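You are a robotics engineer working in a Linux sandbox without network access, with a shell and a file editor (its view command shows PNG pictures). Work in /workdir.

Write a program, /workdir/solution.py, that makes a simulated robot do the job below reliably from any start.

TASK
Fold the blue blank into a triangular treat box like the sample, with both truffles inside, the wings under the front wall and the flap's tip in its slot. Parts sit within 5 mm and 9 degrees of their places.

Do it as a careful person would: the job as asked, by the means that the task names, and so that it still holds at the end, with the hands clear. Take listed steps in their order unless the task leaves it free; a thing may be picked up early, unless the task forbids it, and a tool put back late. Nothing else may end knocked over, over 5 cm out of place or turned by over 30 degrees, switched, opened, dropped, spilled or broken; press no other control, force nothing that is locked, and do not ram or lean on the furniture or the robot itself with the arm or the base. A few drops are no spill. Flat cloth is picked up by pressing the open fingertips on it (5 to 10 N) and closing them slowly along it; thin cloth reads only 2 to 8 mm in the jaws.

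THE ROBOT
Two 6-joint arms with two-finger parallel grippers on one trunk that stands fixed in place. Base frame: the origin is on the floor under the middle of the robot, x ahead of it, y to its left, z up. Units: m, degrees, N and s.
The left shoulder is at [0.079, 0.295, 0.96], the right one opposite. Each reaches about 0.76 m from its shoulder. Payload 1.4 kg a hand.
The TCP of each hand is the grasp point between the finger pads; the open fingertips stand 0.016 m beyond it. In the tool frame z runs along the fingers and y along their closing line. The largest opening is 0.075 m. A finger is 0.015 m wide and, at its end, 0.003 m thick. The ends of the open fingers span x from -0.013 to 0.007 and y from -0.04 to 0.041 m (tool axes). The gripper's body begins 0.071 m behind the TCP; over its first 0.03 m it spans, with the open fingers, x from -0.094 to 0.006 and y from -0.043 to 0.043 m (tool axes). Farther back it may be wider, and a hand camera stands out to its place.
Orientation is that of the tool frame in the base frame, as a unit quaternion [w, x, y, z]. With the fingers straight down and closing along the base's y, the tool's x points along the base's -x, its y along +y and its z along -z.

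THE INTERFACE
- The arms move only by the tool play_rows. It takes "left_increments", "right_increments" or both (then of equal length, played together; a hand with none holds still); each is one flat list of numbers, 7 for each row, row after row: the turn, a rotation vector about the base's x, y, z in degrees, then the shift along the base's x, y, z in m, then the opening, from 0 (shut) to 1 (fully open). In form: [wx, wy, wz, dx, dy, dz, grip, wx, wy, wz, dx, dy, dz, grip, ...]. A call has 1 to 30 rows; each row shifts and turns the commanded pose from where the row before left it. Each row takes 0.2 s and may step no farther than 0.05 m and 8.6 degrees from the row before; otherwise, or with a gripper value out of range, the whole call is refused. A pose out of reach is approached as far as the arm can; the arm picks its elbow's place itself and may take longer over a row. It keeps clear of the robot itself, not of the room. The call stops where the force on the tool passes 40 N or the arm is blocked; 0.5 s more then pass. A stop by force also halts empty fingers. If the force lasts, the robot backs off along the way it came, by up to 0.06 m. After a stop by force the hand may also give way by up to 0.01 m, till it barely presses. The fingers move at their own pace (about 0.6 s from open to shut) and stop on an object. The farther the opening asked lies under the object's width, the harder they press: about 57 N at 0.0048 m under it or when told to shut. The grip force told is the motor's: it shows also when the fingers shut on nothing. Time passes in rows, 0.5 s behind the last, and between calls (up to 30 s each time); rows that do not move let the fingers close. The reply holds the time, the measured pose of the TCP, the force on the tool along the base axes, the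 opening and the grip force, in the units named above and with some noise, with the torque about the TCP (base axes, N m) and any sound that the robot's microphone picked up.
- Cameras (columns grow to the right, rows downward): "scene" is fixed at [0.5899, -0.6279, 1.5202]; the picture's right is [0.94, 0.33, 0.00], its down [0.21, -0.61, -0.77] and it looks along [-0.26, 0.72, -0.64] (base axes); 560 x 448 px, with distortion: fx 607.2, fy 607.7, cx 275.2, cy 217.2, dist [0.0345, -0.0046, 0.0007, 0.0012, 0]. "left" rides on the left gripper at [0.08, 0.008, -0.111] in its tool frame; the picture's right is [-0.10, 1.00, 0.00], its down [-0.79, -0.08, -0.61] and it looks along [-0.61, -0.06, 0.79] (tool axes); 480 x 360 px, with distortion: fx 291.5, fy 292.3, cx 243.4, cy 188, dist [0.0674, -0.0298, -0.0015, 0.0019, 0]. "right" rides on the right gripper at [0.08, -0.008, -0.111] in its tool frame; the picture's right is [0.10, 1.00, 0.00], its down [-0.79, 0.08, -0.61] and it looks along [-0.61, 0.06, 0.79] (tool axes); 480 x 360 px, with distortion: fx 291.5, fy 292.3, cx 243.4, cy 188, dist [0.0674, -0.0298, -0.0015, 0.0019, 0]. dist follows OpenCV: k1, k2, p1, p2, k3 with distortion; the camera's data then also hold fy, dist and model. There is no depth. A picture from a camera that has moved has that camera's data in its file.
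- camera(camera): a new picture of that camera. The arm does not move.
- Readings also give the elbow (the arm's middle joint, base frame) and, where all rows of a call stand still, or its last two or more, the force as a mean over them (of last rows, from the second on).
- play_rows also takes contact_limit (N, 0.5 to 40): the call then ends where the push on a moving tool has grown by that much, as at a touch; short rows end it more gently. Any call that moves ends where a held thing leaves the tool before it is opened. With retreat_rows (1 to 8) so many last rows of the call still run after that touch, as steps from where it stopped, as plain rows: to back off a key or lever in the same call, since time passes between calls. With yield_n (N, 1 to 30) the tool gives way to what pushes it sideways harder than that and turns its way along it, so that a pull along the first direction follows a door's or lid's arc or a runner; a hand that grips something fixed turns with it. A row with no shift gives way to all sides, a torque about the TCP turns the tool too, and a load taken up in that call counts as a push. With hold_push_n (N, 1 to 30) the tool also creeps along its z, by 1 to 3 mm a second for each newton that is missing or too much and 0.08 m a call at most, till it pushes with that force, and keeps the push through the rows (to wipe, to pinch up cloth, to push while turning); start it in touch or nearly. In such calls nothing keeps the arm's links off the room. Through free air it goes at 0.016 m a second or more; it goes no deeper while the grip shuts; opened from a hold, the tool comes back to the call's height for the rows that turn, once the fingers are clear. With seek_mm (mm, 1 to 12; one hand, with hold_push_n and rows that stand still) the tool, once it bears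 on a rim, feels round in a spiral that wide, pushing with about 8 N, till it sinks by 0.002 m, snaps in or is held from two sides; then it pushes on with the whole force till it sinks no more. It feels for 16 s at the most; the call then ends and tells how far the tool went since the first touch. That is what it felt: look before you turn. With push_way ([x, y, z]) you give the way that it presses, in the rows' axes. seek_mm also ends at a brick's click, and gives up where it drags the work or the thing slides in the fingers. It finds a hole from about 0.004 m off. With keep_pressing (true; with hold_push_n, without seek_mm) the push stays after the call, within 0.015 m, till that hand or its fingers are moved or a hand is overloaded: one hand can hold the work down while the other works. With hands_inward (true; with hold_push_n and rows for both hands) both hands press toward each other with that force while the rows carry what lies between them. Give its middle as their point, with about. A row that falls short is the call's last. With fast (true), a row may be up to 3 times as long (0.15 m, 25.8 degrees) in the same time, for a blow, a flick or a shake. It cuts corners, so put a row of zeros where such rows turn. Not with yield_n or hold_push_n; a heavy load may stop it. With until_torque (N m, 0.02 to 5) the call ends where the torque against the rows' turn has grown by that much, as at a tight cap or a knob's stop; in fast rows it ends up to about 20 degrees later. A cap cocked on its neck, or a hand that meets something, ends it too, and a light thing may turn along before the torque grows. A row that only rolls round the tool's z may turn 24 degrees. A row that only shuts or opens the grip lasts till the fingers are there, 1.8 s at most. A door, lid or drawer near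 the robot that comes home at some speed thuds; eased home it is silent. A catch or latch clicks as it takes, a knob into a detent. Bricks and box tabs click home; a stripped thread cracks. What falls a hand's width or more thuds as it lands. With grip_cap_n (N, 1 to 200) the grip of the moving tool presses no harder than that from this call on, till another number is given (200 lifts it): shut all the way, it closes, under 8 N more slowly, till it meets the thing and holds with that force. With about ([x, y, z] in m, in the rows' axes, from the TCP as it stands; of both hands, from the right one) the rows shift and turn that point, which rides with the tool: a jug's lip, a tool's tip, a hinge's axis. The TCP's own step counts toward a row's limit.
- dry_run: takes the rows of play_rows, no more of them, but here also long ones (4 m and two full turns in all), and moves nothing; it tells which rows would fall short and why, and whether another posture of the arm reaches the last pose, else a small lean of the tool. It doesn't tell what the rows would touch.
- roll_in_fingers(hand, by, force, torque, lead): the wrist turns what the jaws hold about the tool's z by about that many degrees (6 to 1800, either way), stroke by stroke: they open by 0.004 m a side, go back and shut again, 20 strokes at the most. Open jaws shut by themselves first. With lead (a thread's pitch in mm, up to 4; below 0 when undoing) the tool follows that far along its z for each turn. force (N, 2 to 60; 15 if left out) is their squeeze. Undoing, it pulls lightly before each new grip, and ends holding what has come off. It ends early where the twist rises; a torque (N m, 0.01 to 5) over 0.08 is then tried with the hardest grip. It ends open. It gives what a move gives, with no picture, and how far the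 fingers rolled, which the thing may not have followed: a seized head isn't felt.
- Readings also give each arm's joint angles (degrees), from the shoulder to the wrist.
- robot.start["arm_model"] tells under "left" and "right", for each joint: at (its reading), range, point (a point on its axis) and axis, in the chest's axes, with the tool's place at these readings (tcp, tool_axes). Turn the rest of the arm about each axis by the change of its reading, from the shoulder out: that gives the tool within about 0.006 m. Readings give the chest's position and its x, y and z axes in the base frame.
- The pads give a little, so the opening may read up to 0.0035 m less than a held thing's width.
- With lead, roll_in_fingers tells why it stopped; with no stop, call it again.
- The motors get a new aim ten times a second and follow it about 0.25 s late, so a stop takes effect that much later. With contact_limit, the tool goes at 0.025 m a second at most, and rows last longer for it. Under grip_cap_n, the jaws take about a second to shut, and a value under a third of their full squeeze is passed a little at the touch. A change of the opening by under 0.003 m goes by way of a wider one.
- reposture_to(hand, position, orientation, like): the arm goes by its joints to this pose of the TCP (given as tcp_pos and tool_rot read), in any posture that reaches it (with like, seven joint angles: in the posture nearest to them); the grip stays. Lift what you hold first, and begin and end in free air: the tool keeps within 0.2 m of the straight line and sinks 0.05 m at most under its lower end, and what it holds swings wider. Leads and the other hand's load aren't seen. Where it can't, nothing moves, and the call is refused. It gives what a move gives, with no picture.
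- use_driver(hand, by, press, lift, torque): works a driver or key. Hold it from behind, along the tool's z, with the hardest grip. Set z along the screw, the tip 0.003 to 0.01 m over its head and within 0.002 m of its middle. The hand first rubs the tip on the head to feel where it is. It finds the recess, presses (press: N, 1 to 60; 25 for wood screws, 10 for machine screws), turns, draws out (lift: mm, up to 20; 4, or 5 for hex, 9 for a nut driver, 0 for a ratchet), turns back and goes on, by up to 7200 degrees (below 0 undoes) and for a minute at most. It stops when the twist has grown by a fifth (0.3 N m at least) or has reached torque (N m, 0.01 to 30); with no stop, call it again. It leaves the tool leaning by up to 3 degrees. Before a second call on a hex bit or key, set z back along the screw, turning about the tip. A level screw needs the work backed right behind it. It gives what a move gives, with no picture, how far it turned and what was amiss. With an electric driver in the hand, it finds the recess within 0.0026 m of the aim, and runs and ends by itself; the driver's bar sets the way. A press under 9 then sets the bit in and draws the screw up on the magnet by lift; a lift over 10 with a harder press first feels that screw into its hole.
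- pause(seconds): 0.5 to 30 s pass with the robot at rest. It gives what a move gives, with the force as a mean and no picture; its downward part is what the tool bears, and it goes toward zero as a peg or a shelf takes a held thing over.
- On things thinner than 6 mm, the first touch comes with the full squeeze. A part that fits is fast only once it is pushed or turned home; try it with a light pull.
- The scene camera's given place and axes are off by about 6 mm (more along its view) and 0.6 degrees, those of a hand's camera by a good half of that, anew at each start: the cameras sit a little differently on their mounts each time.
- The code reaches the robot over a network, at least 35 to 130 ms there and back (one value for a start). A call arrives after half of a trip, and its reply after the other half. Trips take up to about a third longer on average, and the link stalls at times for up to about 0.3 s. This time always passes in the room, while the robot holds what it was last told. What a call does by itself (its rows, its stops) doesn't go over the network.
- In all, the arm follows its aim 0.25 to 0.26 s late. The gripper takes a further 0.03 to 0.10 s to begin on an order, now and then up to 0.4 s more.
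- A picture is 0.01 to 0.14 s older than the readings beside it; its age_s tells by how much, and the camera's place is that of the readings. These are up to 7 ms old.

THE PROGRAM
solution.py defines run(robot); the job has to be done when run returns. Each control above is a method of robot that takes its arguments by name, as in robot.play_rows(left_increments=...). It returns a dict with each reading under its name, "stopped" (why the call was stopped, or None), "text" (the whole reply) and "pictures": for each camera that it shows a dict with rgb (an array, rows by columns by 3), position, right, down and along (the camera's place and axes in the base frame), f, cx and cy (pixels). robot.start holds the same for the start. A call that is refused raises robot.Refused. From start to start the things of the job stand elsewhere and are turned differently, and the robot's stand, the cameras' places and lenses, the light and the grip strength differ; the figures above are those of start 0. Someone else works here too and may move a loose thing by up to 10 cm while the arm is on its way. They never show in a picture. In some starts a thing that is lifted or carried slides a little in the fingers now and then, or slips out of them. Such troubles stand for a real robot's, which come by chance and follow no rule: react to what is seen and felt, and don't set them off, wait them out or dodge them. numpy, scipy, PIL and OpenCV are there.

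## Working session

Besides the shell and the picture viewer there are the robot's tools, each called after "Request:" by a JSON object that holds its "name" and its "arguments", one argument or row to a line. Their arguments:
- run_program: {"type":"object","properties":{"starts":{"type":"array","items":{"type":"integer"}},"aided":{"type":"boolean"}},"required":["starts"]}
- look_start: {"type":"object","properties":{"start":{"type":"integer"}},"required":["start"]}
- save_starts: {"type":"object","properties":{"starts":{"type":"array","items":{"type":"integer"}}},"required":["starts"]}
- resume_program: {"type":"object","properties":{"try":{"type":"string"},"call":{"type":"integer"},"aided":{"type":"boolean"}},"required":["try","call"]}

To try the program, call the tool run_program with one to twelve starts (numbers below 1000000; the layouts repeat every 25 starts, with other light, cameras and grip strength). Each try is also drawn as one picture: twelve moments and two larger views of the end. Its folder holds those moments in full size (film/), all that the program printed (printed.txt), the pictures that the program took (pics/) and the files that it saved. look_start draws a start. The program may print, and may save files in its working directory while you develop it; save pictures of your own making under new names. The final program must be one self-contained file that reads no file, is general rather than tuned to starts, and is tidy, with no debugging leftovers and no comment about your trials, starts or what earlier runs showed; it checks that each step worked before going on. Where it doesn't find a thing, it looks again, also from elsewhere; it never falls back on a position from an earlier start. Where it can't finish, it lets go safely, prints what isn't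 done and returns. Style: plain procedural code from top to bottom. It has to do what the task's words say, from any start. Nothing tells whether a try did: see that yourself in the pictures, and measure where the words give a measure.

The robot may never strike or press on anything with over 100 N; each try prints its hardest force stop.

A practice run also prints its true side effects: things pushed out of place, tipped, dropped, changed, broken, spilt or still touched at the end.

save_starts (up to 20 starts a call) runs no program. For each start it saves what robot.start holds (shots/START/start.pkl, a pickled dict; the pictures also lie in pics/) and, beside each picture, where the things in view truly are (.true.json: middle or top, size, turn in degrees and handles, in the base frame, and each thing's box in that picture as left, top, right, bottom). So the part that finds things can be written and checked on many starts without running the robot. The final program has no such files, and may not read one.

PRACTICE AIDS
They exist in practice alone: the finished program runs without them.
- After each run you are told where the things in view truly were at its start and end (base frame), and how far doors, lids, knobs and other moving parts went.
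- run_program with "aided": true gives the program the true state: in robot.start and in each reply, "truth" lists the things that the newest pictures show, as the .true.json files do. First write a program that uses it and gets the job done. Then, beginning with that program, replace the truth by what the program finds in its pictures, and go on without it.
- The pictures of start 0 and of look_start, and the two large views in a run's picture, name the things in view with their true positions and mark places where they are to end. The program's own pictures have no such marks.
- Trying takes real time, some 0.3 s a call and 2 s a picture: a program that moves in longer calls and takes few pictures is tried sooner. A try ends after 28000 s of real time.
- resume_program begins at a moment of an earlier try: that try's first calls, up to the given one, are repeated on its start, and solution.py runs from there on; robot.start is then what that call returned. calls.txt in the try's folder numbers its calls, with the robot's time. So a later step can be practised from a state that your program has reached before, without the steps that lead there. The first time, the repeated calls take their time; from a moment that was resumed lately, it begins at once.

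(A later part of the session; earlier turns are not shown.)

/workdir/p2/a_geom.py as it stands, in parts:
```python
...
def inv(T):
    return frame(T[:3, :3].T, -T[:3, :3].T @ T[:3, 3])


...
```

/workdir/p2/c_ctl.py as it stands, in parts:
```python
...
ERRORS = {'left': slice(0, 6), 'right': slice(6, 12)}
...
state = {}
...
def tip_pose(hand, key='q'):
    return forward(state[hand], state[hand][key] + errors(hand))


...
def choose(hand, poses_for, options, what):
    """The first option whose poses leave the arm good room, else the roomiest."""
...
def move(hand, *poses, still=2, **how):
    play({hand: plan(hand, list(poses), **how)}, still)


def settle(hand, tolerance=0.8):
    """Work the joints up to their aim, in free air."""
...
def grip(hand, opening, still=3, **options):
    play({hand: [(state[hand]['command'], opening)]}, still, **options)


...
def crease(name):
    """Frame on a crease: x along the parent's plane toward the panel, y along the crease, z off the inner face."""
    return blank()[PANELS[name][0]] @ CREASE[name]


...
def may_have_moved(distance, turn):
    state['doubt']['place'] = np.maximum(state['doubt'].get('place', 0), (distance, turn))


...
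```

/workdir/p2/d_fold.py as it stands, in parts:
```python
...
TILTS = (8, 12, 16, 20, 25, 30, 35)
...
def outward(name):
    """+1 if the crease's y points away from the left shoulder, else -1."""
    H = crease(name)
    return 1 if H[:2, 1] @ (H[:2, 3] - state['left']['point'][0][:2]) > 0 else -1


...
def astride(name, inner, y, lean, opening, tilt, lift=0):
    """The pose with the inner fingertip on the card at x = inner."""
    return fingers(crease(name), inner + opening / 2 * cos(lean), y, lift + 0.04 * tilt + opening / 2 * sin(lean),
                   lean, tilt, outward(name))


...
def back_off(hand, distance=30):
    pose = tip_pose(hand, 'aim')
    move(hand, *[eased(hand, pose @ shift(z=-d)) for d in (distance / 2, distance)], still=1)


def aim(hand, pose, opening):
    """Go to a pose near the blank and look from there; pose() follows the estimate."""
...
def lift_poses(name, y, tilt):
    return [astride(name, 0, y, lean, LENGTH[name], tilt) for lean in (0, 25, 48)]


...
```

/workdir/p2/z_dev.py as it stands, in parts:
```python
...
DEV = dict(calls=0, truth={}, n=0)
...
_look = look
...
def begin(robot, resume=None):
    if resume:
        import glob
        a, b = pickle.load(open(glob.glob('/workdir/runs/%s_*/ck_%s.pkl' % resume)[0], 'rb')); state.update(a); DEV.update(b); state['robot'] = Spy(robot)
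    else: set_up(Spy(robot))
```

```bash
cd /workdir && cat p2/d_fold.py p2/e_job.py p2/z_dev.py; cat mk2.sh; cat e10.py 2>/dev/null || cat p2/e10.py
```

```text
# ---------------------------------------------------------------- creasing, with the left hand
# The fingers close across the crease: the inner one is on the parent's side, the outer one
# beyond the panel. Lean is their turn about the crease, tilt their slant along it.

TILTS = (8, 12, 16, 20, 25, 30, 35)
JAW_STEP = 3.2  # smaller changes of the opening go by way of a wider one
LENGTH = {'front': 68, 'back': 73, 'flap': 45, 'tip': 9.1, 'left end': 58.4, 'right end': 58.4}


def outward(name):
    """+1 if the crease's y points away from the left shoulder, else -1."""
    H = crease(name)
    return 1 if H[:2, 1] @ (H[:2, 3] - state['left']['point'][0][:2]) > 0 else -1


def fingers(H, x, y, z, lean, tilt, side):
    return H @ shift(x, y, z) @ turn_y(-lean) @ turn_z(90 * side) @ turn_y(-tilt) @ DOWN


def astride(name, inner, y, lean, opening, tilt, lift=0):
    """The pose with the inner fingertip on the card at x = inner."""
    return fingers(crease(name), inner + opening / 2 * cos(lean), y, lift + 0.04 * tilt + opening / 2 * sin(lean),
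                   lean, tilt, outward(name))


def overview(hand, height, lean=0, back=0):
    middle = blank()['base'][:3, 3]
    return eased(hand, shift(*middle) @ turn_z(heading(hand, middle)[0] + lean) @ shift(20 - back) @ turn_x(lean)
                 @ shift(z=height) @ turn_y(-8) @ DOWN)


def survey(hand='left'):
    """Look at the whole blank from above, from other sides too if need be."""
    for height, lean, back in ((85, 0, 0), (110, 20, 0), (110, -20, 0), (170, 0, 30)):
        travel(hand, overview(hand, height, lean, back), FULL_OPENING)
        if look(hand):
            return
        may_have_moved(40, 15)
    raise Trouble('the blank is not to be seen')


def back_off(hand, distance=30):
    pose = tip_pose(hand, 'aim')
    move(hand, *[eased(hand, pose @ shift(z=-d)) for d in (distance / 2, distance)], still=1)


def aim(hand, pose, opening):
    """Go to a pose near the blank and look from there; pose() follows the estimate."""
    for _ in range(3):
        travel(hand, eased(hand, pose()), opening)
        if not look(hand):
            may_have_moved(30, 12)
            survey(hand)
        elif np.linalg.norm(gap(tip_pose(hand), pose())[:3]) < 20:
            return
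    raise Trouble('the blank does not stay in view')


def pushed(spot, way, angle):
    """How the flat blank moves in its own frame when its edge is pushed at spot until it has turned by angle."""
    middle, gyration = np.array([0, 11]), 75
    lever = (spot[0] - middle[0]) * sin(way) - (spot[1] - middle[1]) * cos(way)
    pivot = shift(*(middle + gyration ** 2 / lever * np.array([-sin(way), cos(way)])))
    return pivot @ turn_z(np.sign(lever) * angle) @ inv(pivot)


def place_of(T):
    return np.array([*T[:2, 3], np.degrees(np.arctan2(T[1, 0], T[0, 0]))])


def push_flat(cost):
    """Push an edge of the flat blank along the table with the shut fingertips, to the place of least cost."""
    edges = [((53, -90), 180), ((38, -106), 90), ((53, 95), 180), ((87.5, -40.5), 120), ((84, 17.5), -120)]
    edges += [((-x, y), 180 - way) for (x, y), way in edges]
    pushes = sorted(((spot, way, angle) for spot, way in edges for angle in (12, 24, 36, 48)),
                    key=lambda push: cost(place_of(blank()['base'] @ pushed(*push))))

    def poses(option):
        (spot, way, angle), tilt = option
        points = [(spot[0] - 10 * cos(way), spot[1] - 10 * sin(way), z) for z in (35, 0)]
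        points += [apply(pushed(spot, way, a), (*spot, 0)) for a in np.linspace(0, angle, 7)]
        return [upright('left', point, tilt) for point in apply(blank()['base'], points)]
    option = choose('left', poses, [(push, tilt) for push in pushes[:12] for tilt in (10, 20, 30, 40)], 'the blank')
    aim('left', lambda: poses(option)[0], 0)
    path = poses(option)
    move('left', path[1], press=4, step=10)
    move('left', *path[2:], press=4, step=6)
    state['estimate'][PLACE] = way_to(place_of(blank()['base'] @ pushed(*option[0])))[-1]
    may_have_moved(15 + option[0][2] / 2, 8 + option[0][2] / 3)
    survey()


def lift_poses(name, y, tilt):
    return [astride(name, 0, y, lean, LENGTH[name], tilt) for lean in (0, 25, 48)]


def lift(name, y):
    """First fold of a flat panel: catch its edge against the pinned crease and lean the hand over."""
    length, pinned = LENGTH[name], 24 if name == 'tip' else 0
    tilt = choose('left', lambda t: lift_poses(name, y, t), TILTS, 'the ' + name)
    opening = min(FULL_OPENING, length + pinned + 2)
    inner = length + 2.5 - opening
    aim('left', lambda: astride(name, inner, y, 0, opening, tilt, 35), opening)
    move('left', astride(name, inner, y, 0, opening, tilt, 6))
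    settle('left')
    move('left', astride(name, inner, y, -1, opening, tilt), press=15, still=3)
    st('down', name=name)
    for attempt in range(5):
        opening = min(opening, state['left']['width'] + 1) - JAW_STEP
        grip('left', opening, still=2)
        st('step', name=name)
        if state['left']['squeeze'] > 7:
            break
        move('left', astride(name, length - opening, y, 0.7 * attempt - 1, opening, tilt), press=15, still=1)
    span = state['left']['width'] + 1
    inner, poses, openings = length - span, [], []
    for angle in np.arange(6, 49 if not pinned else 73, 6):
        x, z = length * cos(angle) - min(inner, 0), length * sin(angle)
        if np.hypot(x, z) - max(inner, 0) - opening < 1.2 and pinned:
            opening -= JAW_STEP
        poses.append(astride(name, inner, y, np.degrees(np.arctan2(z, x)), np.hypot(x, z) - max(inner, 0), tilt))
        openings.append(opening)
    move('left', *poses, opening=openings, press=15, turn=8)
    st('leaned', cam='left', name=name)
    grip('left', min(FULL_OPENING, opening + 10), still=1)
    back_off('left')
    expect(name, rest_angle(angle), 10)
    may_have_moved(8, 4)


def held(name, depth, y, angle, tilt, side, place=None, lag=0):
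    """The pose that pinches a panel at this angle, depth from its crease; lag turns the hand on about the pinch."""
    base = blank()['base'] if place is None else shift(place[0], place[1], TABLE) @ turn_z(place[2])
    return fingers(base @ CREASE[name], depth * cos(angle), y, depth * sin(angle), angle - 90 + lag, tilt, side)


def reach_for(name, length, y, angle, tilt, side):
    """The pose from which the fingers slide over a raised panel's edge."""
    return held(name, length, y, angle_of(name), tilt, side, lag=angle - angle_of(name)) @ shift(z=-8)


def pinch(name, length, y, tilt, side, angle):
    """Take a raised panel by its edge, bringing it to the given angle; gives the depth of the pinch from the crease."""
    def approach():
        now = angle_of(name)
        slant, inset = angle - now, min(14, (length * sin(now) - 6) / sin(angle))
        return held(name, length - inset / cos(slant), y, now, tilt, side, lag=slant), inset * np.tan(np.radians(abs(slant))), inset / cos(slant)
    aim('left', lambda: approach()[0] @ shift(z=-45), 30)
    pose, spread, inset = approach()
    across = np.sign(angle - angle_of(name)) * np.sign(pose[:3, 1] @ crease(name)[:3, 0])
    pose = pose @ shift(y=across * spread / 2)
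    move('left', pose @ shift(z=-15), pose, opening=spread + 12, step=10)
    settle('left', 1.5)
    st('around', cam='left', name=name)
    depth = length - inset
    steps = [held(name, depth, y, a, tilt, side, lag=angle - a) for a in np.linspace(angle_of(name), angle, 4)]
    move('left', *steps, opening=[spread + 3, max(spread / 2, 0), 0, 0], step=30, still=3)
    st('pinched', cam='left', name=name)
    return depth


def let_go(opening=14):
    grip('left', opening, still=2)
    back_off('left')


def fold(name, y, deepest):
    """Pinch a lifted panel and bend it over; the table holds the base."""
    side, length = outward(name), LENGTH[name] - 1.75 * abs(y) * ('end' in name)
    start = max(52, angle_of(name))
    tilt = choose('left', lambda t: [reach_for(name, length, y, start, t, side)] + [
        held(name, length - 14, y, a, t, side) for a in (start, 90, deepest)], TILTS, 'the ' + name)
    depth = pinch(name, length, y, tilt, side, start)
    move('left', *[held(name, depth, y, a, tilt, side) for a in np.linspace(start, deepest, 12)], press=1, turn=8, still=3)
    st('folded', cam='left', name=name)
    move('left', *[held(name, depth, y, a, tilt, side) for a in np.linspace(deepest, rest_angle(deepest), 8)], turn=8)
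    let_go()
    expect(name, rest_angle(deepest), 6)
    may_have_moved(12, 6)


def way_to(place, count=8):
    now = state['estimate'][PLACE]
    return np.linspace(now, (*place[:2], now[2] + wrap(place[2] - now[2])), count)


def carry(name, length, y, angle, options, place):
    """Pinch a raised panel and slide the blank toward a place, as far as the arm can in one grip."""
    def poses(option):
        share, tilt, side, last = option
        stops = way_to(place, 13)[:share + 1]
        return [reach_for(name, length, y, angle, tilt, side)] + [
            held(name, length - 14, y, a, tilt, side, p) for p, a in zip(stops, np.linspace(angle, last, len(stops)))]
    share, tilt, side, last = choose('left', poses, [(share, *o) for share in (12, 9, 6) for o in options], 'the blank\'s next place')
    depth = pinch(name, length, y, tilt, side, angle)
    stops = way_to(place, 13)[:share + 1]
    move('left', *[held(name, depth, y, a, tilt, side, p) for p, a in zip(stops, np.linspace(angle, last, len(stops)))], turn=6, step=10)
    state['estimate'][PLACE] = stops[-1]
    expect(name, max(angle_of(name), rest_angle(max(angle, last))), 5)
    let_go(24)
    may_have_moved(15, 8)


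def scoop_path(name, deepest):
    """Where the inner finger pins the parent, the (lean, opening) of each row, and the angle reached."""
    length, first = LENGTH[name], angle_of(name)
    pinned = min(FULL_OPENING - 4 - length * cos(first), max(length + 3, 28))
    touch = min(pinned, length) / 2
    slant = np.degrees(np.arcsin(touch / pinned))
    rows, reached = [(0, pinned + length * cos(first) + 4)], first
    for angle in np.arange(first, deepest + 0.25, 0.5):
        x, z = pinned + length * cos(angle) + CARD / 2, length * sin(angle)
        sticking = np.degrees(np.arctan2(z, x) - np.arcsin(min(1, length * sin(first) / np.hypot(x, z))))
        lean = max(sticking if angle - sticking < 58 else min(rows[-1][0], slant), slant * (angle - first) / (90 + slant - first))
        opening = x * cos(lean) + z * sin(lean)
        if angle > 90 + slant:
            outer = (pinned + touch * cos(angle) + CARD / 2 * sin(angle), touch * sin(angle) - CARD / 2 * (1 + cos(angle)))
            lean, opening = np.degrees(np.arctan2(outer[1], outer[0])), np.hypot(*outer)
        if lean > 40 or x * cos(lean) + z * sin(lean) < 4:
            break
        rows.append((lean, opening))
        reached = angle
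    return pinned, rows, reached


def jaw_rows(rows):
    """Thin (lean, opening) pairs out so that the opening stands or changes by a whole step, ending at the last."""
    kept = [rows[-1]]
    for lean, opening in rows[-2:0:-1]:
        if opening - kept[-1][1] >= JAW_STEP and rows[0][1] - opening >= JAW_STEP:
            kept.append((lean, opening))
    return kept[::-1]


def scoop(name, y, deepest):
    """Pin the parent with one finger and sweep a raised panel over with the other."""
    def poses(tilt):
        pinned, rows, _ = scoop_path(name, deepest)
        return [astride(name, -pinned, y, *row, tilt) for row in (rows[0], max(rows))]
    tilt = choose('left', poses, TILTS, 'the ' + name)
    aim('left', lambda: shift(z=LENGTH[name] * sin(angle_of(name)) + 25) @ poses(tilt)[0], scoop_path(name, deepest)[1][0][1])
    pinned, rows, reached = scoop_path(name, deepest)
    if abs(rows[0][1] - state['left']['opening']) > 1:
        grip('left', rows[0][1])
    start = (2 / rows[0][1] * 57, state['left']['opening'])
    move('left', astride(name, -pinned, y, *start, tilt, 6), step=12)
    settle('left')
    move('left', astride(name, -pinned, y, *start, tilt), press=7)
    st('pinned %.0f reach %.0f' % (pinned, reached), name=name)
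    rows = jaw_rows([start] + rows[1:])
    move('left', *[astride(name, -pinned, y, *row, tilt) for row in rows], opening=[row[1] for row in rows], press=7, turn=4, still=3)
    st('scooped', cam='left', name=name)
    back = rows[-2::-2] + [start]
    move('left', *[astride(name, -pinned, y, *row, tilt) for row in back], opening=[row[1] for row in back], press=7, turn=8, still=1)
    move('left', shift(z=LENGTH[name] + 25) @ tip_pose('left', 'aim'))
    expect(name, max(angle_of(name), rest_angle(reached)), 6)
    may_have_moved(6, 3)


# ---------------------------------------------------------------- the job


def find_blank():
    picture = state['robot'].start['pictures']['scene']
    score, place = flat_candidates(picture, camera_pose(picture))[0]
    state['estimate'][PLACE] = place
    state['home'] = np.array(place[:2])
    survey()
    for lean in (22, -22):
        travel('left', overview('left', 70, lean))
        look('left')


def work_place(turn):
    """A place near the blank's first one that suits the left arm, its ridge this far turned from the arm's direction."""
    way, distance = heading('left', state['home'])
    pull = np.clip(distance - 440, 0, 45)
    return np.array([*(state['home'] - pull * np.array([cos(way), sin(way)])), way + turn])


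def askew(place):
    return wrap(place[2] - heading('left', place)[0])


def present_front():
    """Push the flat blank round until the left hand can lift and pinch its front wall."""
    def cost(place):
        return (max(0, abs(askew(place)) - 5) / 10 + max(0, heading('left', place)[1] - 480) / 20
                + max(0, np.linalg.norm(place[:2] - work_place(0)[:2]) - 30) / 10)
    for _ in range(6):
        y = -20 * outward('front')
        if abs(askew(state['estimate'][PLACE])) < 25 and any(
                leeway('left', lift_poses('front', y, t) + [reach_for('front', 68, y, 52, t, outward('front'))]) >= 10 for t in TILTS[:-1]):
            return
        push_flat(cost)
    raise Trouble('the blank does not turn')


def off_place(place):
    now = state['estimate'][PLACE]
    return np.linalg.norm(now[:2] - place[:2]) > 15 or abs(wrap(now[2] - place[2])) > 10


def first_turn():
    for _ in range(4):
        if not off_place(work_place(-90)):
            return
        carry('front', 68, -20 * outward('front'), 52, [(t, side, 52) for t in TILTS for side in (1, -1)], work_place(-90))
        survey()


# ---------------------------------------------------------------- DEV
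import pickle
np.set_printoptions(precision=1, suppress=True, linewidth=200)
DEV = dict(calls=0, truth={}, n=0)
class Spy:
    def __init__(s, robot): s.robot = robot; s.start = robot.start; s.Refused = getattr(robot, 'Refused', Exception); s.note(robot.start)
    def note(s, r):
        k = 0
        for t in r.get('truth') or []:
            n = t['name'].replace('blue box blank ', '')
            if 'truffle' in n and 'dish' not in n: n += str(k); k += 1
            DEV['truth'][n] = t
        if 'left_tcp_pos' in r: DEV['last'] = {k: v for k, v in r.items() if k not in ('pictures', 'truth')}
    def __getattr__(s, name):
        def f(**k):
            r = getattr(s.robot, name)(**k); DEV['calls'] += 1; s.note(r)
            t = r.get('text', '')
            for w in ('out of reach', 'click', 'thud', 'slid', 'slip'):
                if w in t: print('   !!', DEV['calls'], [l for l in t.split('\n') if w in l][0][:160])
            return r
        return f
def tr():
    T = DEV['truth']
    if 'blue box blank' not in T: return ''
    b = T['blue box blank']
    return 'TRUE %s %.0f t%.0f ' % (np.round(np.array(b['centre'][:2]) * 1000), b['yaw'], b['tilt']) + ' '.join('%s=%.0f' % (short(n), T[n]['now']) for n in FOLDS if n in T and abs(T[n]['now']) > 1.5)
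def short(n): return n.replace('left ', 'L').replace('right ', 'R')
def where(h, name=None): return (inv(crease(name) if name else blank()['base']) @ tip_pose(h))[:3, 3]
def st(tag, h='left', cam=None, name=None):
    if cam: state['robot'].camera(camera=cam)
    print(' ', tag, DEV['calls'], 'w %.1f f %.1f' % (state[h]['width'], state[h]['squeeze']), 'F', np.array(DEV['last'][h + '_ft_force']), 'tip', where(h, name), tr() if cam else '')
_look = look
def look(hand):
    old = where(hand); state.pop('fit', None); ok = _look(hand); f = state.pop('fit', None)
    print('look', hand, DEV['calls'], ok, '%d/%d' % (f['matched'], f['plain']) if f else '', 'jump', where(hand) - old, 'EST', state['estimate'][PLACE], ' '.join('%s=%.0f' % (short(n), angle_of(n)) for n in FOLDS if abs(angle_of(n)) > 1.5), '|', tr())
    if f:
        im = cv2.resize(f['picture']['rgb'][..., ::-1], None, fx=2, fy=2, interpolation=cv2.INTER_CUBIC); cam, fr = f['view']
        for n in NAMES: cv2.polylines(im, [np.round((project(f['picture'], cam, apply(fr[n], OUTLINE[n])) + .5) * 2 * 8 - 4).astype(np.int32)], True, (0, 255, 255), 1, cv2.LINE_AA, 3)
        good = np.zeros(len(f['pixels']), bool); good[f['found']] = np.abs(f['miss']) < 1.5
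        for p, g in zip(f['pixels'], good): cv2.circle(im, tuple(np.round((p + .5) * 2).astype(int).tolist()), 2, (0, 200, 0) if g else (0, 0, 255), -1)
        cv2.imwrite('fit_%03d.jpg' % DEV['calls'], im)
    return ok
def checkpoint(name):
    print('CHECKPOINT', name, DEV['calls']); pickle.dump(({k: v for k, v in state.items() if k != 'robot'}, DEV), open('ck_%s.pkl' % name, 'wb'))
def begin(robot, resume=None):
    if resume:
        import glob
        a, b = pickle.load(open(glob.glob('/workdir/runs/%s_*/ck_%s.pkl' % resume)[0], 'rb')); state.update(a); DEV.update(b); state['robot'] = Spy(robot)
    else: set_up(Spy(robot))
#!/bin/bash
cd /workdir; cat p2/a_geom.py p2/b_vis.py p2/c_ctl.py p2/d_fold.py p2/e_job.py p2/z_dev.py $1 > solution.py; python3 -m py_compile solution.py
def run(robot):
    begin(robot)
    find_blank()
    present_front()
    checkpoint('presented')
    lift('front', -20 * outward('front'))
    survey()
    checkpoint('front')
    first_turn()
    checkpoint('p1')
    if not hasattr(robot, 'play_rows'):
        for n in ('left end', 'right end'): lift(n, 0)
        for n in ('left end', 'right end'): fold(n, 0, 135); scoop(n, 0, 164)
```

```bash
cd /workdir && ls runs; cat runs/029_start17/printed.txt; ls runs/029_start17 runs/029_start17/pics; cat parts/*.py | grep -n "def catch" -A40 | head -120
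```

```text
003_start0
004_start16
004_start3
005_start0
006_start17
007_start17
008_start17
009_start17
010_start17
011_start17
012_start17
013_start17
014_start17
015_start17
016_start17
017_start17
018_start17
019_start17
020_start17
021_start17
022_start17
023_start17
024_start17
025_start17
026_start17
027_start17
028_start17
029_start17
look left 2 True 131/131 jump [-7.7 -4.1 -1.6] EST [420.  107.1   5. ]  | TRUE [421. 110.] 6 t0 
look left 4 True 120/122 jump [2.  0.8 0.4] EST [418.6 106.7   5.2]  | TRUE [421. 110.] 6 t0 
look left 6 True 128/129 jump [-1.7 -1.8 -0.3] EST [418.2 107.7   5.4]  | TRUE [421. 110.] 6 t0 
look left 8 True 169/170 jump [3.1 0.  1.1] EST [419.1 106.3   6.1]  | TRUE [421. 110.] 6 t0 
look left 12 True 131/131 jump [ 1.3  0.7 -0.4] EST [439.  100.9  -7.6]  | TRUE [441. 106.] -8 t0 
CHECKPOINT presented 12
look left 14 True 118/120 jump [ 1.3  1.3 -0.2] EST [437.5 100.3  -7.5]  | TRUE [441. 106.] -8 t0 
  down 20 w 69.7 f 0.0 F [-4.5  4.7 17. ] tip [ 33.8 -23.4  -1.2] 
  step 21 w 66.8 f 0.1 F [-4.9  5.3 16.9] tip [ 34.8 -23.1  -1.1] 
  step 23 w 63.6 f 0.1 F [ 0.1  1.  12.9] tip [ 35.6 -22.1  -0.4] 
  step 25 w 61.3 f 3.3 F [ 3.9 -2.2 13.1] tip [ 34.2 -21.1  -0.4] 
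  step 27 w 57.5 f 2.8 F [ 1.4 -1.7  9.7] tip [ 36.  -21.   -0.1] 
  step 29 w 54.0 f 1.1 F [ 1.8 -2.  11.4] tip [ 36.7 -21.3   0.3] 
  leaned 32 w 52.5 f 0.1 F [ 1.   0.8 18.6] tip [ 24.9 -21.2  18.6] TRUE [442. 108.] -8 t0 
look left 36 True 129/129 jump [-1.2 -2.7  0.1] EST [438.4 102.3  -7.7]  | TRUE [442. 108.] -8 t0 
CHECKPOINT front 36
look left 38 True 128/128 jump [ 1.8 -2.9  0.1] EST [438.5 104.2  -8.1]  | TRUE [442. 108.] -8 t0 
  around 43 w 2.1 f 0.0 F [-0.8  1.1  3.7] tip [ 77.2 -20.6   3.1] TRUE [442. 108.] -8 t0 
  pinched 45 w 0.0 f 46.6 F [ 3.3 -7.8 -0.2] tip [ 48.6 -18.6  63.9] TRUE [442. 108.] -8 t0 
look left 50 False  jump [0. 0. 0.] EST [ 415.   105.  -118.8] front=21 | TRUE [442. 108.] -8 t0 
look left 52 False 40/150 jump [0. 0. 0.] EST [ 415.   105.  -118.8] front=21 | TRUE [442. 108.] -8 t0 
look left 54 False 18/151 jump [0. 0. 0.] EST [ 415.   105.  -118.8] front=21 | TRUE [442. 108.] -8 t0 
look left 56 False 39/182 jump [0. 0. 0.] EST [ 415.   105.  -118.8] front=21 | TRUE [442. 108.] -8 t0 
Traceback (most recent call last):
  File "solution.py", line 975, in run
    first_turn()
    ~~~~~~~~~~^^
  File "solution.py", line 915, in first_turn
    survey()
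    ~~~~~~^^
  File "solution.py", line 645, in survey
    raise Trouble('the blank is not to be seen')
<run_path>.Trouble: the blank is not to be seen
runs/029_start17:
calls.txt
ck_front.pkl
ck_presented.pkl
film
film.png
fit_002.jpg
fit_004.jpg
fit_006.jpg
fit_008.jpg
fit_012.jpg
fit_014.jpg
fit_036.jpg
fit_038.jpg
fit_052.jpg
fit_054.jpg
fit_056.jpg
pics
printed.txt
solution.py

runs/029_start17/pics:
000_left.json
000_left.png
000_right.json
000_right.png
000_scene.json
000_scene.png
002_left.json
002_left.png
005_left.json
005_left.png
007_left.json
007_left.png
010_left.json
010_left.png
015_left.json
015_left.png
018_left.json
018_left.png
039_left.json
039_left.png
044_left.json
044_left.png
047_left.json
047_left.png
053_left.json
053_left.png
055_left.json
055_left.png
062_left.json
062_left.png
064_left.json
064_left.png
067_left.json
067_left.png
069_left.json
069_left.png
149:def catch(h,n,L,y,s,t,w=75,press=15,th=0):
150-    x=L+2.5-w/2
151-    move(h,panel(n,th)@lock(x,y,35,s,t),grip=w/75); look(h)
152-    move(h,panel(n,th)@lock(x,y,6,s,t),exact=True)
153-    lean=-1.0
154-    move(h,panel(n,th)@lock(x,y,0,s,t,lean),push=(0,0,-press),still=3); st('down',None)
155-    for k in range(7):
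156-        w=min(w,S['last'][h+'_width']*1000+1)-3.1; grip(h,w/75,still=2); f=S['last'][h+'_gripper_force']; st('step %d'%k,None)
157-        if f>7: return S['last'][h+'_width']*1000
158-        if k: lean+=0.7
159-        move(h,panel(n,th)@lock(L-w/2,y,0,s,t,lean),push=(0,0,-press),still=1)
160-def under(x,y,z,s,t,lean,w):
161-    T=pinch(x,y,z,s,t,lean); T[:3,3]-=Ry(90-lean)@[w/2000,0,0]; return T
162-import numpy as np, pickle, time, cv2
163-from scipy.spatial.transform import Rotation as Rot
164-np.set_printoptions(precision=4,suppress=True,linewidth=200)
165-J6=[0,1,3,4,5,6]
166-def rot(v): return cv2.Rodrigues(np.asarray(v,float))[0]
167-def rotvec(R): return Rot.from_matrix(R).as_rotvec()
168-def frame(R,p):
169-    T=np.eye(4); T[:3,:3]=R; T[:3,3]=p; return T
170-def inv(T): return frame(T[:3,:3].T,-T[:3,:3].T@T[:3,3])
171-def about(axis,point,ang):
172-    R=rot(np.asarray(axis,float)*ang); return frame(R,point-R@np.asarray(point,float))
173-def read_pose(r,h):
174-    q=r[h+'_tool_rot']; return frame(Rot.from_quat([q[1],q[2],q[3],q[0]]).as_matrix(),r[h+'_tcp_pos'])
175-def read_q(r,h): return np.radians(r[h+'_joint angles'])[J6]
176-def make_arm(start,h):
177-    m=start['arm_model'][h]; c=np.array(start['chest position'])
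178-    ax=np.array(m['axis'])[J6]; ax/=np.linalg.norm(ax,axis=1)[:,None]
179-    U,_,V=np.linalg.svd(np.array(m['tool_axes']).T)
180-    return dict(at=np.radians(m['at'])[J6],axis=ax,point=np.array(m['point'])[J6]+c,range=np.radians(m['range'])[J6],tool=frame(U@V,np.array(m['tcp'])+c))
181-def fk(a,q,jac=False):
182-    T=np.eye(4); W=[];P=[]
183-    for i in range(6):
184-        W.append(T[:3,:3]@a['axis'][i]); P.append(T[:3,:3]@a['point'][i]+T[:3,3])
185-        T=T@about(a['axis'][i],a['point'][i],q[i]-a['at'][i])
186-    T=T@a['tool']
187-    if not jac: return T
188-    W=np.array(W);P=np.array(P)
189-    return T,np.vstack([np.cross(W,T[:3,3]-P).T,W.T]),P
```

View /workdir/start0/pics/000_scene.png

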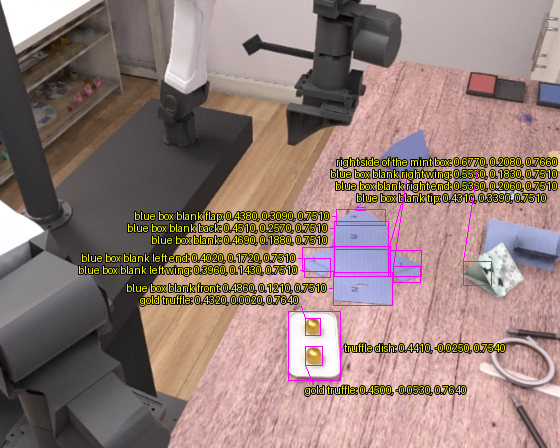

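```bash
cd /workdir && cat >> p2/z_dev.py <<'EOF'
def probe(tag, name, h='left'):
    keep = {k: (state[k].copy()) for k in ('estimate', 'covariance', 'doubt')}
    rd = inv(crease(name)) @ tip_pose(h)
    state['covariance'] = state['covariance'] + np.diag([0, 0, 0, 1.5, 1, 1] * 2 + [1, 1, .3] + [0] * 8) ** 2
    ok = _look(h); state.pop('fit', None)
    T = inv(crease(name)) @ tip_pose(h); w = state[h]['width']
    def d(T):
        y = T[:3, 1] * np.sign(T[0, 1]); a, b = T[:3, 3] + y * w / 2, T[:3, 3] - y * w / 2
        return 'A %.1f %.1f B %.1f %.1f lean %.1f' % (a[0], a[2], b[0], b[2], np.degrees(np.arctan2(y[2], y[0])))
    print(' ', tag, DEV['calls'], ok, 'w %.1f f %.1f' % (w, state[h]['squeeze']), 'F', crease(name)[:3, :3].T @ np.array(DEV['last'][h + '_ft_force']),
          'Ty %.2f' % (crease(name)[:3, 1] @ np.array(DEV['last'][h + '_torque'])), '| read', d(rd), '| cam', d(T), 'dq', (state['estimate'] - keep['estimate'])[ERRORS[h]], 'ang %.0f' % DEV['truth'].get(name, {}).get('now', -1))
    state.update(keep)
EOF
cat > e11.py <<'EOF'
def run(robot):
    begin(robot, ('029', 'presented'))
    name, y, length = 'front', -20 * outward('front'), 68
    tilt = choose('left', lambda t: lift_poses(name, y, t), TILTS, 'the ' + name)
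    print('tilt', tilt)
    opening = 75; inner = length + 4 - opening
    aim('left', lambda: astride(name, inner, y, 0, opening, tilt, 35), opening)
    move('left', astride(name, inner, y, 0, opening, tilt, 6)); settle('left'); probe('above', name)
    move('left', astride(name, inner, y, -1, opening, tilt), press=20, still=3); probe('down', name)
    for lean in (0, 1, 2, 3, 4, 3, 2, 1, 0, -1, -2, -3, -4, -3, -2, -1):
        move('left', astride(name, inner, y, lean, opening, tilt), press=20, still=3); probe('lean %d' % lean, name)
EOF
./mk2.sh e11.py
```

```text
(no output)
```

Request:
{"name": "resume_program", "arguments": {
  "try": "runs/029_start17",
  "call": 12,
  "aided": true
}}

```text
start 17: the program ran to its end; ended at 58 s after 42 calls; force stops 0; side effects: none; picture: runs/030_start17/film.png
truly, at the start (base frame, m): blue box blank middle [0.421, 0.11, 0.751], turned 6.0 degrees; gold truffle middle [0.416, -0.143, 0.764], turned -86.0 degrees; gold truffle middle [0.423, -0.214, 0.764], turned -85.0 degrees; blue box blank left end middle [0.352, 0.104, 0.751], turned to 0.0 degrees (shut 90.0, open 0.0); blue box blank left wing middle [0.342, 0.076, 0.751], turned to 0.0 degrees (shut 90.0, open 0.0); blue box blank back middle [0.414, 0.181, 0.751], turned to 0.0 degrees (shut 120.0, open 0.0); blue box blank front middle [0.428, 0.042, 0.751], turned to 0.0 degrees (shut 120.0, open 0.0); blue box blank flap middle [0.408, 0.234, 0.751], turned to 0.0 degrees (shut 120.0, open 0.0); blue box blank right end middle [0.49, 0.118, 0.751], turned to 0.0 degrees (shut 90.0, open 0.0); blue box blank tip middle [0.405, 0.265, 0.751], turned to 0.0 degrees (shut 90.0, open 0.0); blue box blank right wing middle [0.506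, 0.093, 0.751], turned to 0.0 degrees (shut 90.0, open 0.0); ruler middle [0.42, -0.58, 0.751], turned -10.0 degrees; finished sample box middle [0.474, 0.365, 0.782], turned -92.0 degrees; truffle dish middle [0.42, -0.185, 0.754], turned -85.0 degrees; base of the mint box middle [0.673, 0.093, 0.774], turned to -0.0 degrees (shut 0.0, open 19.0); right side of the mint box middle [0.677, 0.058, 0.766], turned to 0.0 degrees (shut 0.0, open 19.0)
truly, at the end (base frame, m): blue box blank middle [0.441, 0.106, 0.751], turned -8.0 degrees; gold truffle middle [0.416, -0.143, 0.764], turned -86.0 degrees; gold truffle middle [0.423, -0.214, 0.764], turned -85.0 degrees; blue box blank front middle [0.432, 0.038, 0.751], turned to 0.5 degrees (shut 120.0, open 0.0); blue box blank left wing middle [0.356, 0.091, 0.751], turned to 0.0 degrees (shut 90.0, open 0.0); blue box blank left end middle [0.373, 0.116, 0.751], turned to 0.7 degrees (shut 90.0, open 0.0); blue box blank right wing middle [0.519, 0.069, 0.751], turned to 0.0 degrees (shut 90.0, open 0.0); blue box blank right end middle [0.51, 0.097, 0.751], turned to 0.2 degrees (shut 90.0, open 0.0); blue box blank back middle [0.451, 0.177, 0.751], turned to 0.0 degrees (shut 120.0, open 0.0); blue box blank flap middle [0.458, 0.229, 0.751], turned to -0.0 degrees (shut 120.0, open 0.0); blue box blank tip middle [0.462, 0.26, 0.751], turned to -0.0 degrees (shut 90.0, open 0.0); truffle dish middle [0.42, -0.185, 0.754], turned -85.0 degrees; right side of the mint box middle [0.677, 0.058, 0.766], turned to 0.0 degrees (shut 0.0, open 19.0); right back gusset of the mint box middle [0.693, 0.048, 0.75], turned to -0.1 degrees (shut 0.0, open 90.0); ruler middle [0.42, -0.58, 0.751], turned -10.0 degrees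; right front gusset of the mint box middle [0.697, 0.045, 0.767], turned to 0.0 degrees (shut 0.0, open -90.0)
truly, parts that move: blue box blank left end turns from 90 (shut) to 0 (open) degrees: 0 at the start, 0 to 0.7 on the way, 0.7 at the end; blue box blank left wing turns from 90 (shut) to 0 (open) degrees: 0 at the start, 0 to 0 on the way, 0 at the end; blue box blank back turns from 120 (shut) to 0 (open) degrees: 0 at the start, 0 to 0 on the way, 0 at the end; blue box blank front turns from 120 (shut) to 0 (open) degrees: 0 at the start, 0 to 0.5 on the way, 0.5 at the end; blue box blank flap turns from 120 (shut) to 0 (open) degrees: 0 at the start, 0 to 0 on the way, -0 at the end; blue box blank right end turns from 90 (shut) to 0 (open) degrees: 0 at the start, 0 to 0.2 on the way, 0.2 at the end; blue box blank tip turns from 90 (shut) to 0 (open) degrees: 0 at the start, 0 to 0 on the way, -0 at the end; blue box blank right wing turns from 90 (shut) to 0 (open) degrees: 0 at the start, 0 to 0 on the way, 0 at the end
  -0.1] ang 0
  lean 2 28 True w 74.8 f 0.0 F [ 4.2  3.4 16.8] Ty 0.74 | read A 67.9 -0.9 B -6.9 -1.3 lean 0.4 | cam A 69.7 0.8 B -5.1 0.3 lean 0.4 dq [ 0.1 -0.2 -0.  -0.   0.1 -0.1] ang 0
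  lean 3 30 True w 74.8 f 0.0 F [ 5.5  3.4 17.1] Ty 0.71 | read A 67.5 -0.6 B -7.3 -1.2 lean 0.4 | cam A 69.4 1.0 B -5.4 0.4 lean 0.5 dq [ 0.1 -0.2 -0.  -0.1  0.1 -0.1] ang 0
  lean 4 32 True w 74.8 f 0.1 F [ 3.5  2.2 17.9] Ty 0.69 | read A 67.1 0.9 B -7.6 -1.2 lean 1.6 | cam A 69.4 2.5 B -5.4 0.3 lean 1.6 dq [ 0.1 -0.2 -0.  -0.1  0.1 -0.1] ang 0
  lean 3 34 True w 74.8 f 0.1 F [ 0.5 -2.9 19.9] Ty 0.69 | read A 67.5 -0.6 B -7.3 -2.1 lean 1.2 | cam A 69.7 1.7 B -5.0 0.0 lean 1.3 dq [ 0.1 -0.3 -0.  -0.2  0.1 -0.1] ang 0
  lean 2 36 True w 74.8 f 0.1 F [-0.6 -2.6 20.6] Ty 0.69 | read A 67.5 -1.1 B -7.2 -2.1 lean 0.7 | cam A 69.8 1.1 B -5.0 -0.0 lean 0.9 dq [ 0.1 -0.3 -0.  -0.2  0.1 -0.1] ang 0
  lean 1 38 True w 75.0 f 0.0 F [-2.8 -2.  16.5] Ty 0.08 | read A 69.3 -1.6 B -5.7 -1.3 lean -0.2 | cam A 70.0 0.0 B -5.0 0.2 lean -0.1 dq [ 0.  -0.2 -0.  -0.   0.   0.1] ang 0
  lean 0 40 True w 74.8 f 0.1 F [-3.6 -4.1 20. ] Ty -0.59 | read A 69.2 -2.4 B -5.6 -1.5 lean -0.7 | cam A 69.7 -0.4 B -5.0 0.3 lean -0.5 dq [-0.  -0.3 -0.  -0.2  0.1  0.1] ang 0
  lean -1 42 True w 74.8 f 0.1 F [-5.  -2.7 20.3] Ty -0.76 | read A 69.5 -2.3 B -5.3 -1.2 lean -0.9 | cam A 69.6 -0.4 B -5.2 0.6 lean -0.8 dq [-0.  -0.3 -0.  -0.1  0.2  0.2] ang 0
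  lean -2 44 True w 74.8 f 0.0 F [-6.4 -4.  20.3] Ty -0.85 | read A 69.8 -2.4 B -5.0 -0.8 lean -1.2 | cam A 69.5 -0.5 B -5.2 0.9 lean -1.1 dq [-0.1 -0.3 -0.  -0.1  0.2  0.2] ang 0
  lean -3 46 True w 74.5 f 0.0 F [-5.7 -3.5 21.9] Ty -0.94 | read A 69.9 -2.6 B -4.6 -0.8 lean -1.4 | cam A 69.6 -0.7 B -4.9 0.9 lean -1.3 dq [-0.1 -0.2 -0.  -0.   0.1  0.2] ang 0
  lean -4 48 True w 74.5 f 0.1 F [-7.  -3.  22.7] Ty -0.95 | read A 69.9 -2.6 B -4.5 0.0 lean -2.1 | cam A 69.6 -0.6 B -4.8 1.9 lean -2.0 dq [-0.1 -0.3 -0.  -0.1  0.1  0.1] ang 0
  lean -3 50 True w 74.8 f 0.0 F [-1.9  3.7 18.8] Ty -0.76 | read A 69.9 -1.5 B -4.8 0.9 lean -1.9 | cam A 69.5 -0.2 B -5.2 2.1 lean -1.8 dq [-0.1 -0.2 -0.  -0.   0.1  0.1] ang 0
  lean -2 52 True w 74.8 f 0.1 F [-1.2  3.9 17.8] Ty -0.72 | read A 69.8 -1.5 B -5.0 0.6 lean -1.7 | cam A 69.7 -0.2 B -5.1 1.9 lean -1.6 dq [-0.1 -0.2 -0.  -0.   0.1  0.1] ang 0
  lean -1 54 True w 74.8 f 0.1 F [-0.3  3.5 17.7] Ty -0.59 | read A 69.3 -1.5 B -5.5 0.4 lean -1.4 | cam A 69.4 0.0 B -5.4 1.8 lean -1.4 dq [-0.  -0.2 -0.   0.   0.1  0.1] ang 0
```

```bash
cd /workdir && head -7 runs/030_start17/printed.txt | cut -c1-220
```

```text
tilt 8
look left 14 True 119/119 jump [ 1.3  1.3 -0.2] EST [437.5 100.3  -7.5]  | TRUE [441. 106.] -8 t0 
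  above 20 True w 75.0 f 0.0 F [ 0.4  3.2 -2. ] Ty -0.02 | read A 71.5 4.9 B -3.5 5.1 lean -0.2 | cam A 70.7 4.3 B -4.3 4.6 lean -0.3 dq [-0.   0.1 -0.   0.2 -0.1  0. ] ang 0
  down 22 True w 74.8 f 0.0 F [-5.5 -4.2 21.1] Ty -0.74 | read A 70.1 -2.5 B -4.7 -1.2 lean -1.0 | cam A 69.7 -0.4 B -5.1 0.8 lean -0.9 dq [-0.  -0.3 -0.  -0.   0.1  0.1] ang 0
  lean 0 24 True w 74.8 f 0.0 F [ 2.5  3.7 16.7] Ty 0.05 | read A 68.9 -1.3 B -5.9 -1.0 lean -0.2 | cam A 69.4 0.5 B -5.4 0.6 lean -0.1 dq [ 0.  -0.2 -0.   0.   0.   0.1] ang 0
  lean 1 26 True w 74.8 f 0.1 F [ 3.4  4.3 17.2] Ty 0.59 | read A 68.0 -1.3 B -6.8 -1.2 lean -0.1 | cam A 69.7 0.3 B -5.1 0.3 lean 0.0 dq [ 0.1 -0.2 -0.  -0.   0.  -0.1] ang 0
  lean 2 28 True w 74.8 f 0.0 F [ 4.2  3.4 16.8] Ty 0.74 | read A 67.9 -0.9 B -6.9 -1.3 lean 0.4 | cam A 69.7 0.8 B -5.1 0.3 lean 0.4 dq [ 0.1 -0.2 -0.  -0.   0.1 -0.1] ang 0
```

```bash
cd /workdir && cat > e11.py <<'EOF'
def run(robot):
    begin(robot, ('029', 'presented'))
    name, y, length = 'front', -20 * outward('front'), 68
    for tilt, P, lean in ((8, 20, 0), (8, 28, 0), (25, 20, 0), (8, 20, -1)):
        print('tilt', tilt, 'P', P, 'lean', lean)
        opening = 75; inner = length + 2.5 - opening
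        aim('left', lambda: astride(name, inner, y, 0, opening, tilt, 35), opening)
        move('left', astride(name, inner, y, 0, opening, tilt, 6)); settle('left')
        move('left', astride(name, inner, y, lean, opening, tilt), press=P, still=3); probe('down', name)
        for k in range(5):
            opening -= 3.2
            grip('left', opening, still=2); probe('w %.1f' % opening, name)
        grip('left', 75); back_off('left'); may_have_moved(8, 4)
EOF
./mk2.sh e11.py
```

```text
(no output)
```

Request:
{"name": "resume_program", "arguments": {
  "try": "runs/029_start17",
  "call": 12,
  "aided": true
}}

```text
start 17: the program ran to its end; ended at 104 s after 81 calls; force stops 0; side effects: none; picture: runs/031_start17/film.png
truly, at the start (base frame, m): blue box blank middle [0.421, 0.11, 0.751], turned 6.0 degrees; gold truffle middle [0.416, -0.143, 0.764], turned -86.0 degrees; gold truffle middle [0.423, -0.214, 0.764], turned -85.0 degrees; blue box blank left end middle [0.352, 0.104, 0.751], turned to 0.0 degrees (shut 90.0, open 0.0); blue box blank left wing middle [0.342, 0.076, 0.751], turned to 0.0 degrees (shut 90.0, open 0.0); blue box blank back middle [0.414, 0.181, 0.751], turned to 0.0 degrees (shut 120.0, open 0.0); blue box blank front middle [0.428, 0.042, 0.751], turned to 0.0 degrees (shut 120.0, open 0.0); blue box blank flap middle [0.408, 0.234, 0.751], turned to 0.0 degrees (shut 120.0, open 0.0); blue box blank right end middle [0.49, 0.118, 0.751], turned to 0.0 degrees (shut 90.0, open 0.0); blue box blank tip middle [0.405, 0.265, 0.751], turned to 0.0 degrees (shut 90.0, open 0.0); blue box blank right wing middle [0.506, 0.093, 0.751], turned to 0.0 degrees (shut 90.0, open 0.0); ruler middle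 [0.42, -0.58, 0.751], turned -10.0 degrees; finished sample box middle [0.474, 0.365, 0.782], turned -92.0 degrees; truffle dish middle [0.42, -0.185, 0.754], turned -85.0 degrees; base of the mint box middle [0.673, 0.093, 0.774], turned to -0.0 degrees (shut 0.0, open 19.0); right side of the mint box middle [0.677, 0.058, 0.766], turned to 0.0 degrees (shut 0.0, open 19.0)
truly, at the end (base frame, m): blue box blank middle [0.437, 0.123, 0.751], turned -6.0 degrees; gold truffle middle [0.416, -0.143, 0.764], turned -86.0 degrees; gold truffle middle [0.423, -0.214, 0.764], turned -85.0 degrees; blue box blank front middle [0.43, 0.054, 0.751], turned to -0.0 degrees (shut 120.0, open 0.0); blue box blank left wing middle [0.352, 0.105, 0.751], turned to 0.0 degrees (shut 90.0, open 0.0); blue box blank left end middle [0.368, 0.13, 0.751], turned to 1.2 degrees (shut 90.0, open 0.0); blue box blank right wing middle [0.516, 0.088, 0.751], turned to 0.4 degrees (shut 90.0, open 0.0); blue box blank right end middle [0.505, 0.116, 0.751], turned to 0.6 degrees (shut 90.0, open 0.0); blue box blank back middle [0.444, 0.194, 0.751], turned to -0.0 degrees (shut 120.0, open 0.0); blue box blank flap middle [0.449, 0.246, 0.751], turned to -0.0 degrees (shut 120.0, open 0.0); blue box blank tip middle [0.453, 0.277, 0.751], turned to 0.0 degrees (shut 90.0, open 0.0); truffle dish middle [0.42, -0.185, 0.754], turned -85.0 degrees; right side of the mint box middle [0.677, 0.058, 0.766], turned to 0.0 degrees (shut 0.0, open 19.0); ruler middle [0.42, -0.58, 0.751], turned -10.0 degrees; right back gusset of the mint box middle [0.693, 0.048, 0.75], turned to -0.1 degrees (shut 0.0, open 90.0); front of the mint box middle [0.696, 0.071, 0.78], turned to -0.0 degrees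 (shut 0.0, open 19.0)
truly, parts that move: blue box blank left end turns from 90 (shut) to 0 (open) degrees: 0 at the start, 0 to 1.4 on the way, 1.2 at the end; blue box blank left wing turns from 90 (shut) to 0 (open) degrees: 0 at the start, 0 to 0 on the way, 0 at the end; blue box blank back turns from 120 (shut) to 0 (open) degrees: 0 at the start, -0.1 to 0.2 on the way, -0 at the end; blue box blank front turns from 120 (shut) to 0 (open) degrees: 0 at the start, 0 to 1.3 on the way, -0 at the end; blue box blank flap turns from 120 (shut) to 0 (open) degrees: 0 at the start, 0 to 0 on the way, -0 at the end; blue box blank right end turns from 90 (shut) to 0 (open) degrees: 0 at the start, 0 to 0.8 on the way, 0.6 at the end; blue box blank tip turns from 90 (shut) to 0 (open) degrees: 0 at the start, 0 to 0 on the way, 0 at the end; blue box blank right wing turns from 90 (shut) to 0 (open) degrees: 0 at the start, 0 to 0.4 on the way, 0.4 at the end
.6 F [ 1.5 -2.4 29.3] Ty 0.32 | read A 63.1 -7.6 B 0.9 -6.6 lean -0.8 | cam A 63.1 -7.6 B 0.9 -6.6 lean -0.8 dq [0. 0. 0. 0. 0. 0.] ang 1
tilt 25 P 20 lean 0
look left 56 True 110/110 jump [ 0.9 -2.9  0.1] EST [435.9 108.4  -6.2]  | TRUE [440. 115.] -6 t0 
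  down 63 True w 74.8 f 0.1 F [-1.4 -1.3 23.3] Ty -0.59 | read A 66.9 -3.1 B -7.9 -2.2 lean -0.7 | cam A 69.6 0.1 B -5.2 0.7 lean -0.5 dq [ 0.  -0.3 -0.1 -1.   0.5 -0.2] ang 0
  w 71.8 65 True w 72.2 f 2.8 F [-1.1 -0.6 23.6] Ty -0.34 | read A 66.6 -2.2 B -5.6 -1.5 lean -0.5 | cam A 67.5 0.3 B -4.7 0.9 lean -0.5 dq [ 0.  -0.2 -0.  -0.7  0.6 -0.2] ang 0
  w 68.6 67 True w 68.9 f 3.1 F [-0.6 -1.4 23.5] Ty -0.31 | read A 65.3 -3.0 B -3.6 -2.1 lean -0.7 | cam A 67.4 0.1 B -1.5 0.8 lean -0.6 dq [ 0.  -0.3 -0.  -0.9  0.5 -0.3] ang 0
  w 65.4 69 True w 66.4 f 5.4 F [ 1.6 -1.5 22.4] Ty 0.25 | read A 65.5 -2.8 B -0.9 -2.1 lean -0.6 | cam A 67.6 0.3 B 1.2 0.9 lean -0.5 dq [ 0.  -0.3 -0.  -0.9  0.5 -0.3] ang 0
  w 62.2 71 True w 63.0 f 5.1 F [ 1.4 -2.  23.8] Ty -0.13 | read A 65.3 -2.9 B 2.3 -2.2 lean -0.6 | cam A 67.3 0.2 B 4.3 0.7 lean -0.4 dq [ 0.1 -0.3  0.  -0.8  0.5 -0.3] ang 0
  w 59.0 73 True w 61.1 f 12.1 F [ 1.3 -1.6 22.3] Ty 0.31 | read A 64.9 -3.2 B 3.8 -2.8 lean -0.4 | cam A 67.2 0.4 B 6.1 0.5 lean -0.1 dq [ 0.  -0.3  0.  -1.   0.4 -0.3] ang 1
tilt 8 P 20 lean -1
look left 77 True 113/113 jump [ 3.  -6.6 -0.1] EST [433.2 114.7  -5.8]  | TRUE [436. 120.] -6 t0 
  down 81 True w 74.8 f 0.1 F [-4.5 -4.3 21.4] Ty -0.74 | read A 71.2 -2.2 B -3.5 -1.2 lean -0.8 | cam A 70.1 -0.6 B -4.7 0.5 lean -0.8 dq [-0.1 -0.2 -0.   0.1  0.1  0.1] ang 0
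  w 71.8 83 True w 71.6 f 0.0 F [-4.5 -5.1 20.8] Ty -0.48 | read A 70.9 -1.9 B -0.7 -1.3 lean -0.5 | cam A 67.7 -0.4 B -3.9 0.5 lean -0.7 dq [-0.2 -0.2 -0.   0.1  0.2 -0. ] ang 0
  w 68.6 85 True w 68.9 f 1.7 F [-2.9 -4.  20.9] Ty -0.41 | read A 70.7 -2.0 B 1.8 -1.2 lean -0.7 | cam A 67.5 -0.4 B -1.4 0.5 lean -0.8 dq [-0.2 -0.2 -0.   0.1  0.2 -0. ] ang 0
  w 65.4 87 True w 65.5 f 3.9 F [-3.4 -3.4 19.9] Ty -0.25 | read A 69.7 -1.9 B 4.2 -1.1 lean -0.7 | cam A 67.5 -0.4 B 2.0 0.5 lean -0.7 dq [-0.1 -0.2 -0.   0.1  0.2 -0.1] ang 1
  w 62.2 89 True w 63.0 f 2.4 F [-1.5 -2.8 21. ] Ty -0.29 | read A 69.0 -2.0 B 6.0 -1.3 lean -0.7 | cam A 67.3 -0.3 B 4.3 0.5 lean -0.8 dq [-0.1 -0.2 -0.   0.1  0.2 -0.1] ang 1
  w 59.0 91 True w 59.4 f 4.0 F [-0.8 -1.8 20.6] Ty -0.17 | read A 67.9 -1.7 B 8.6 -1.0 lean -0.7 | cam A 67.2 0.2 B 7.8 0.9 lean -0.7 dq [-0.  -0.3 -0.   0.1  0.1 -0.2] ang 1
```

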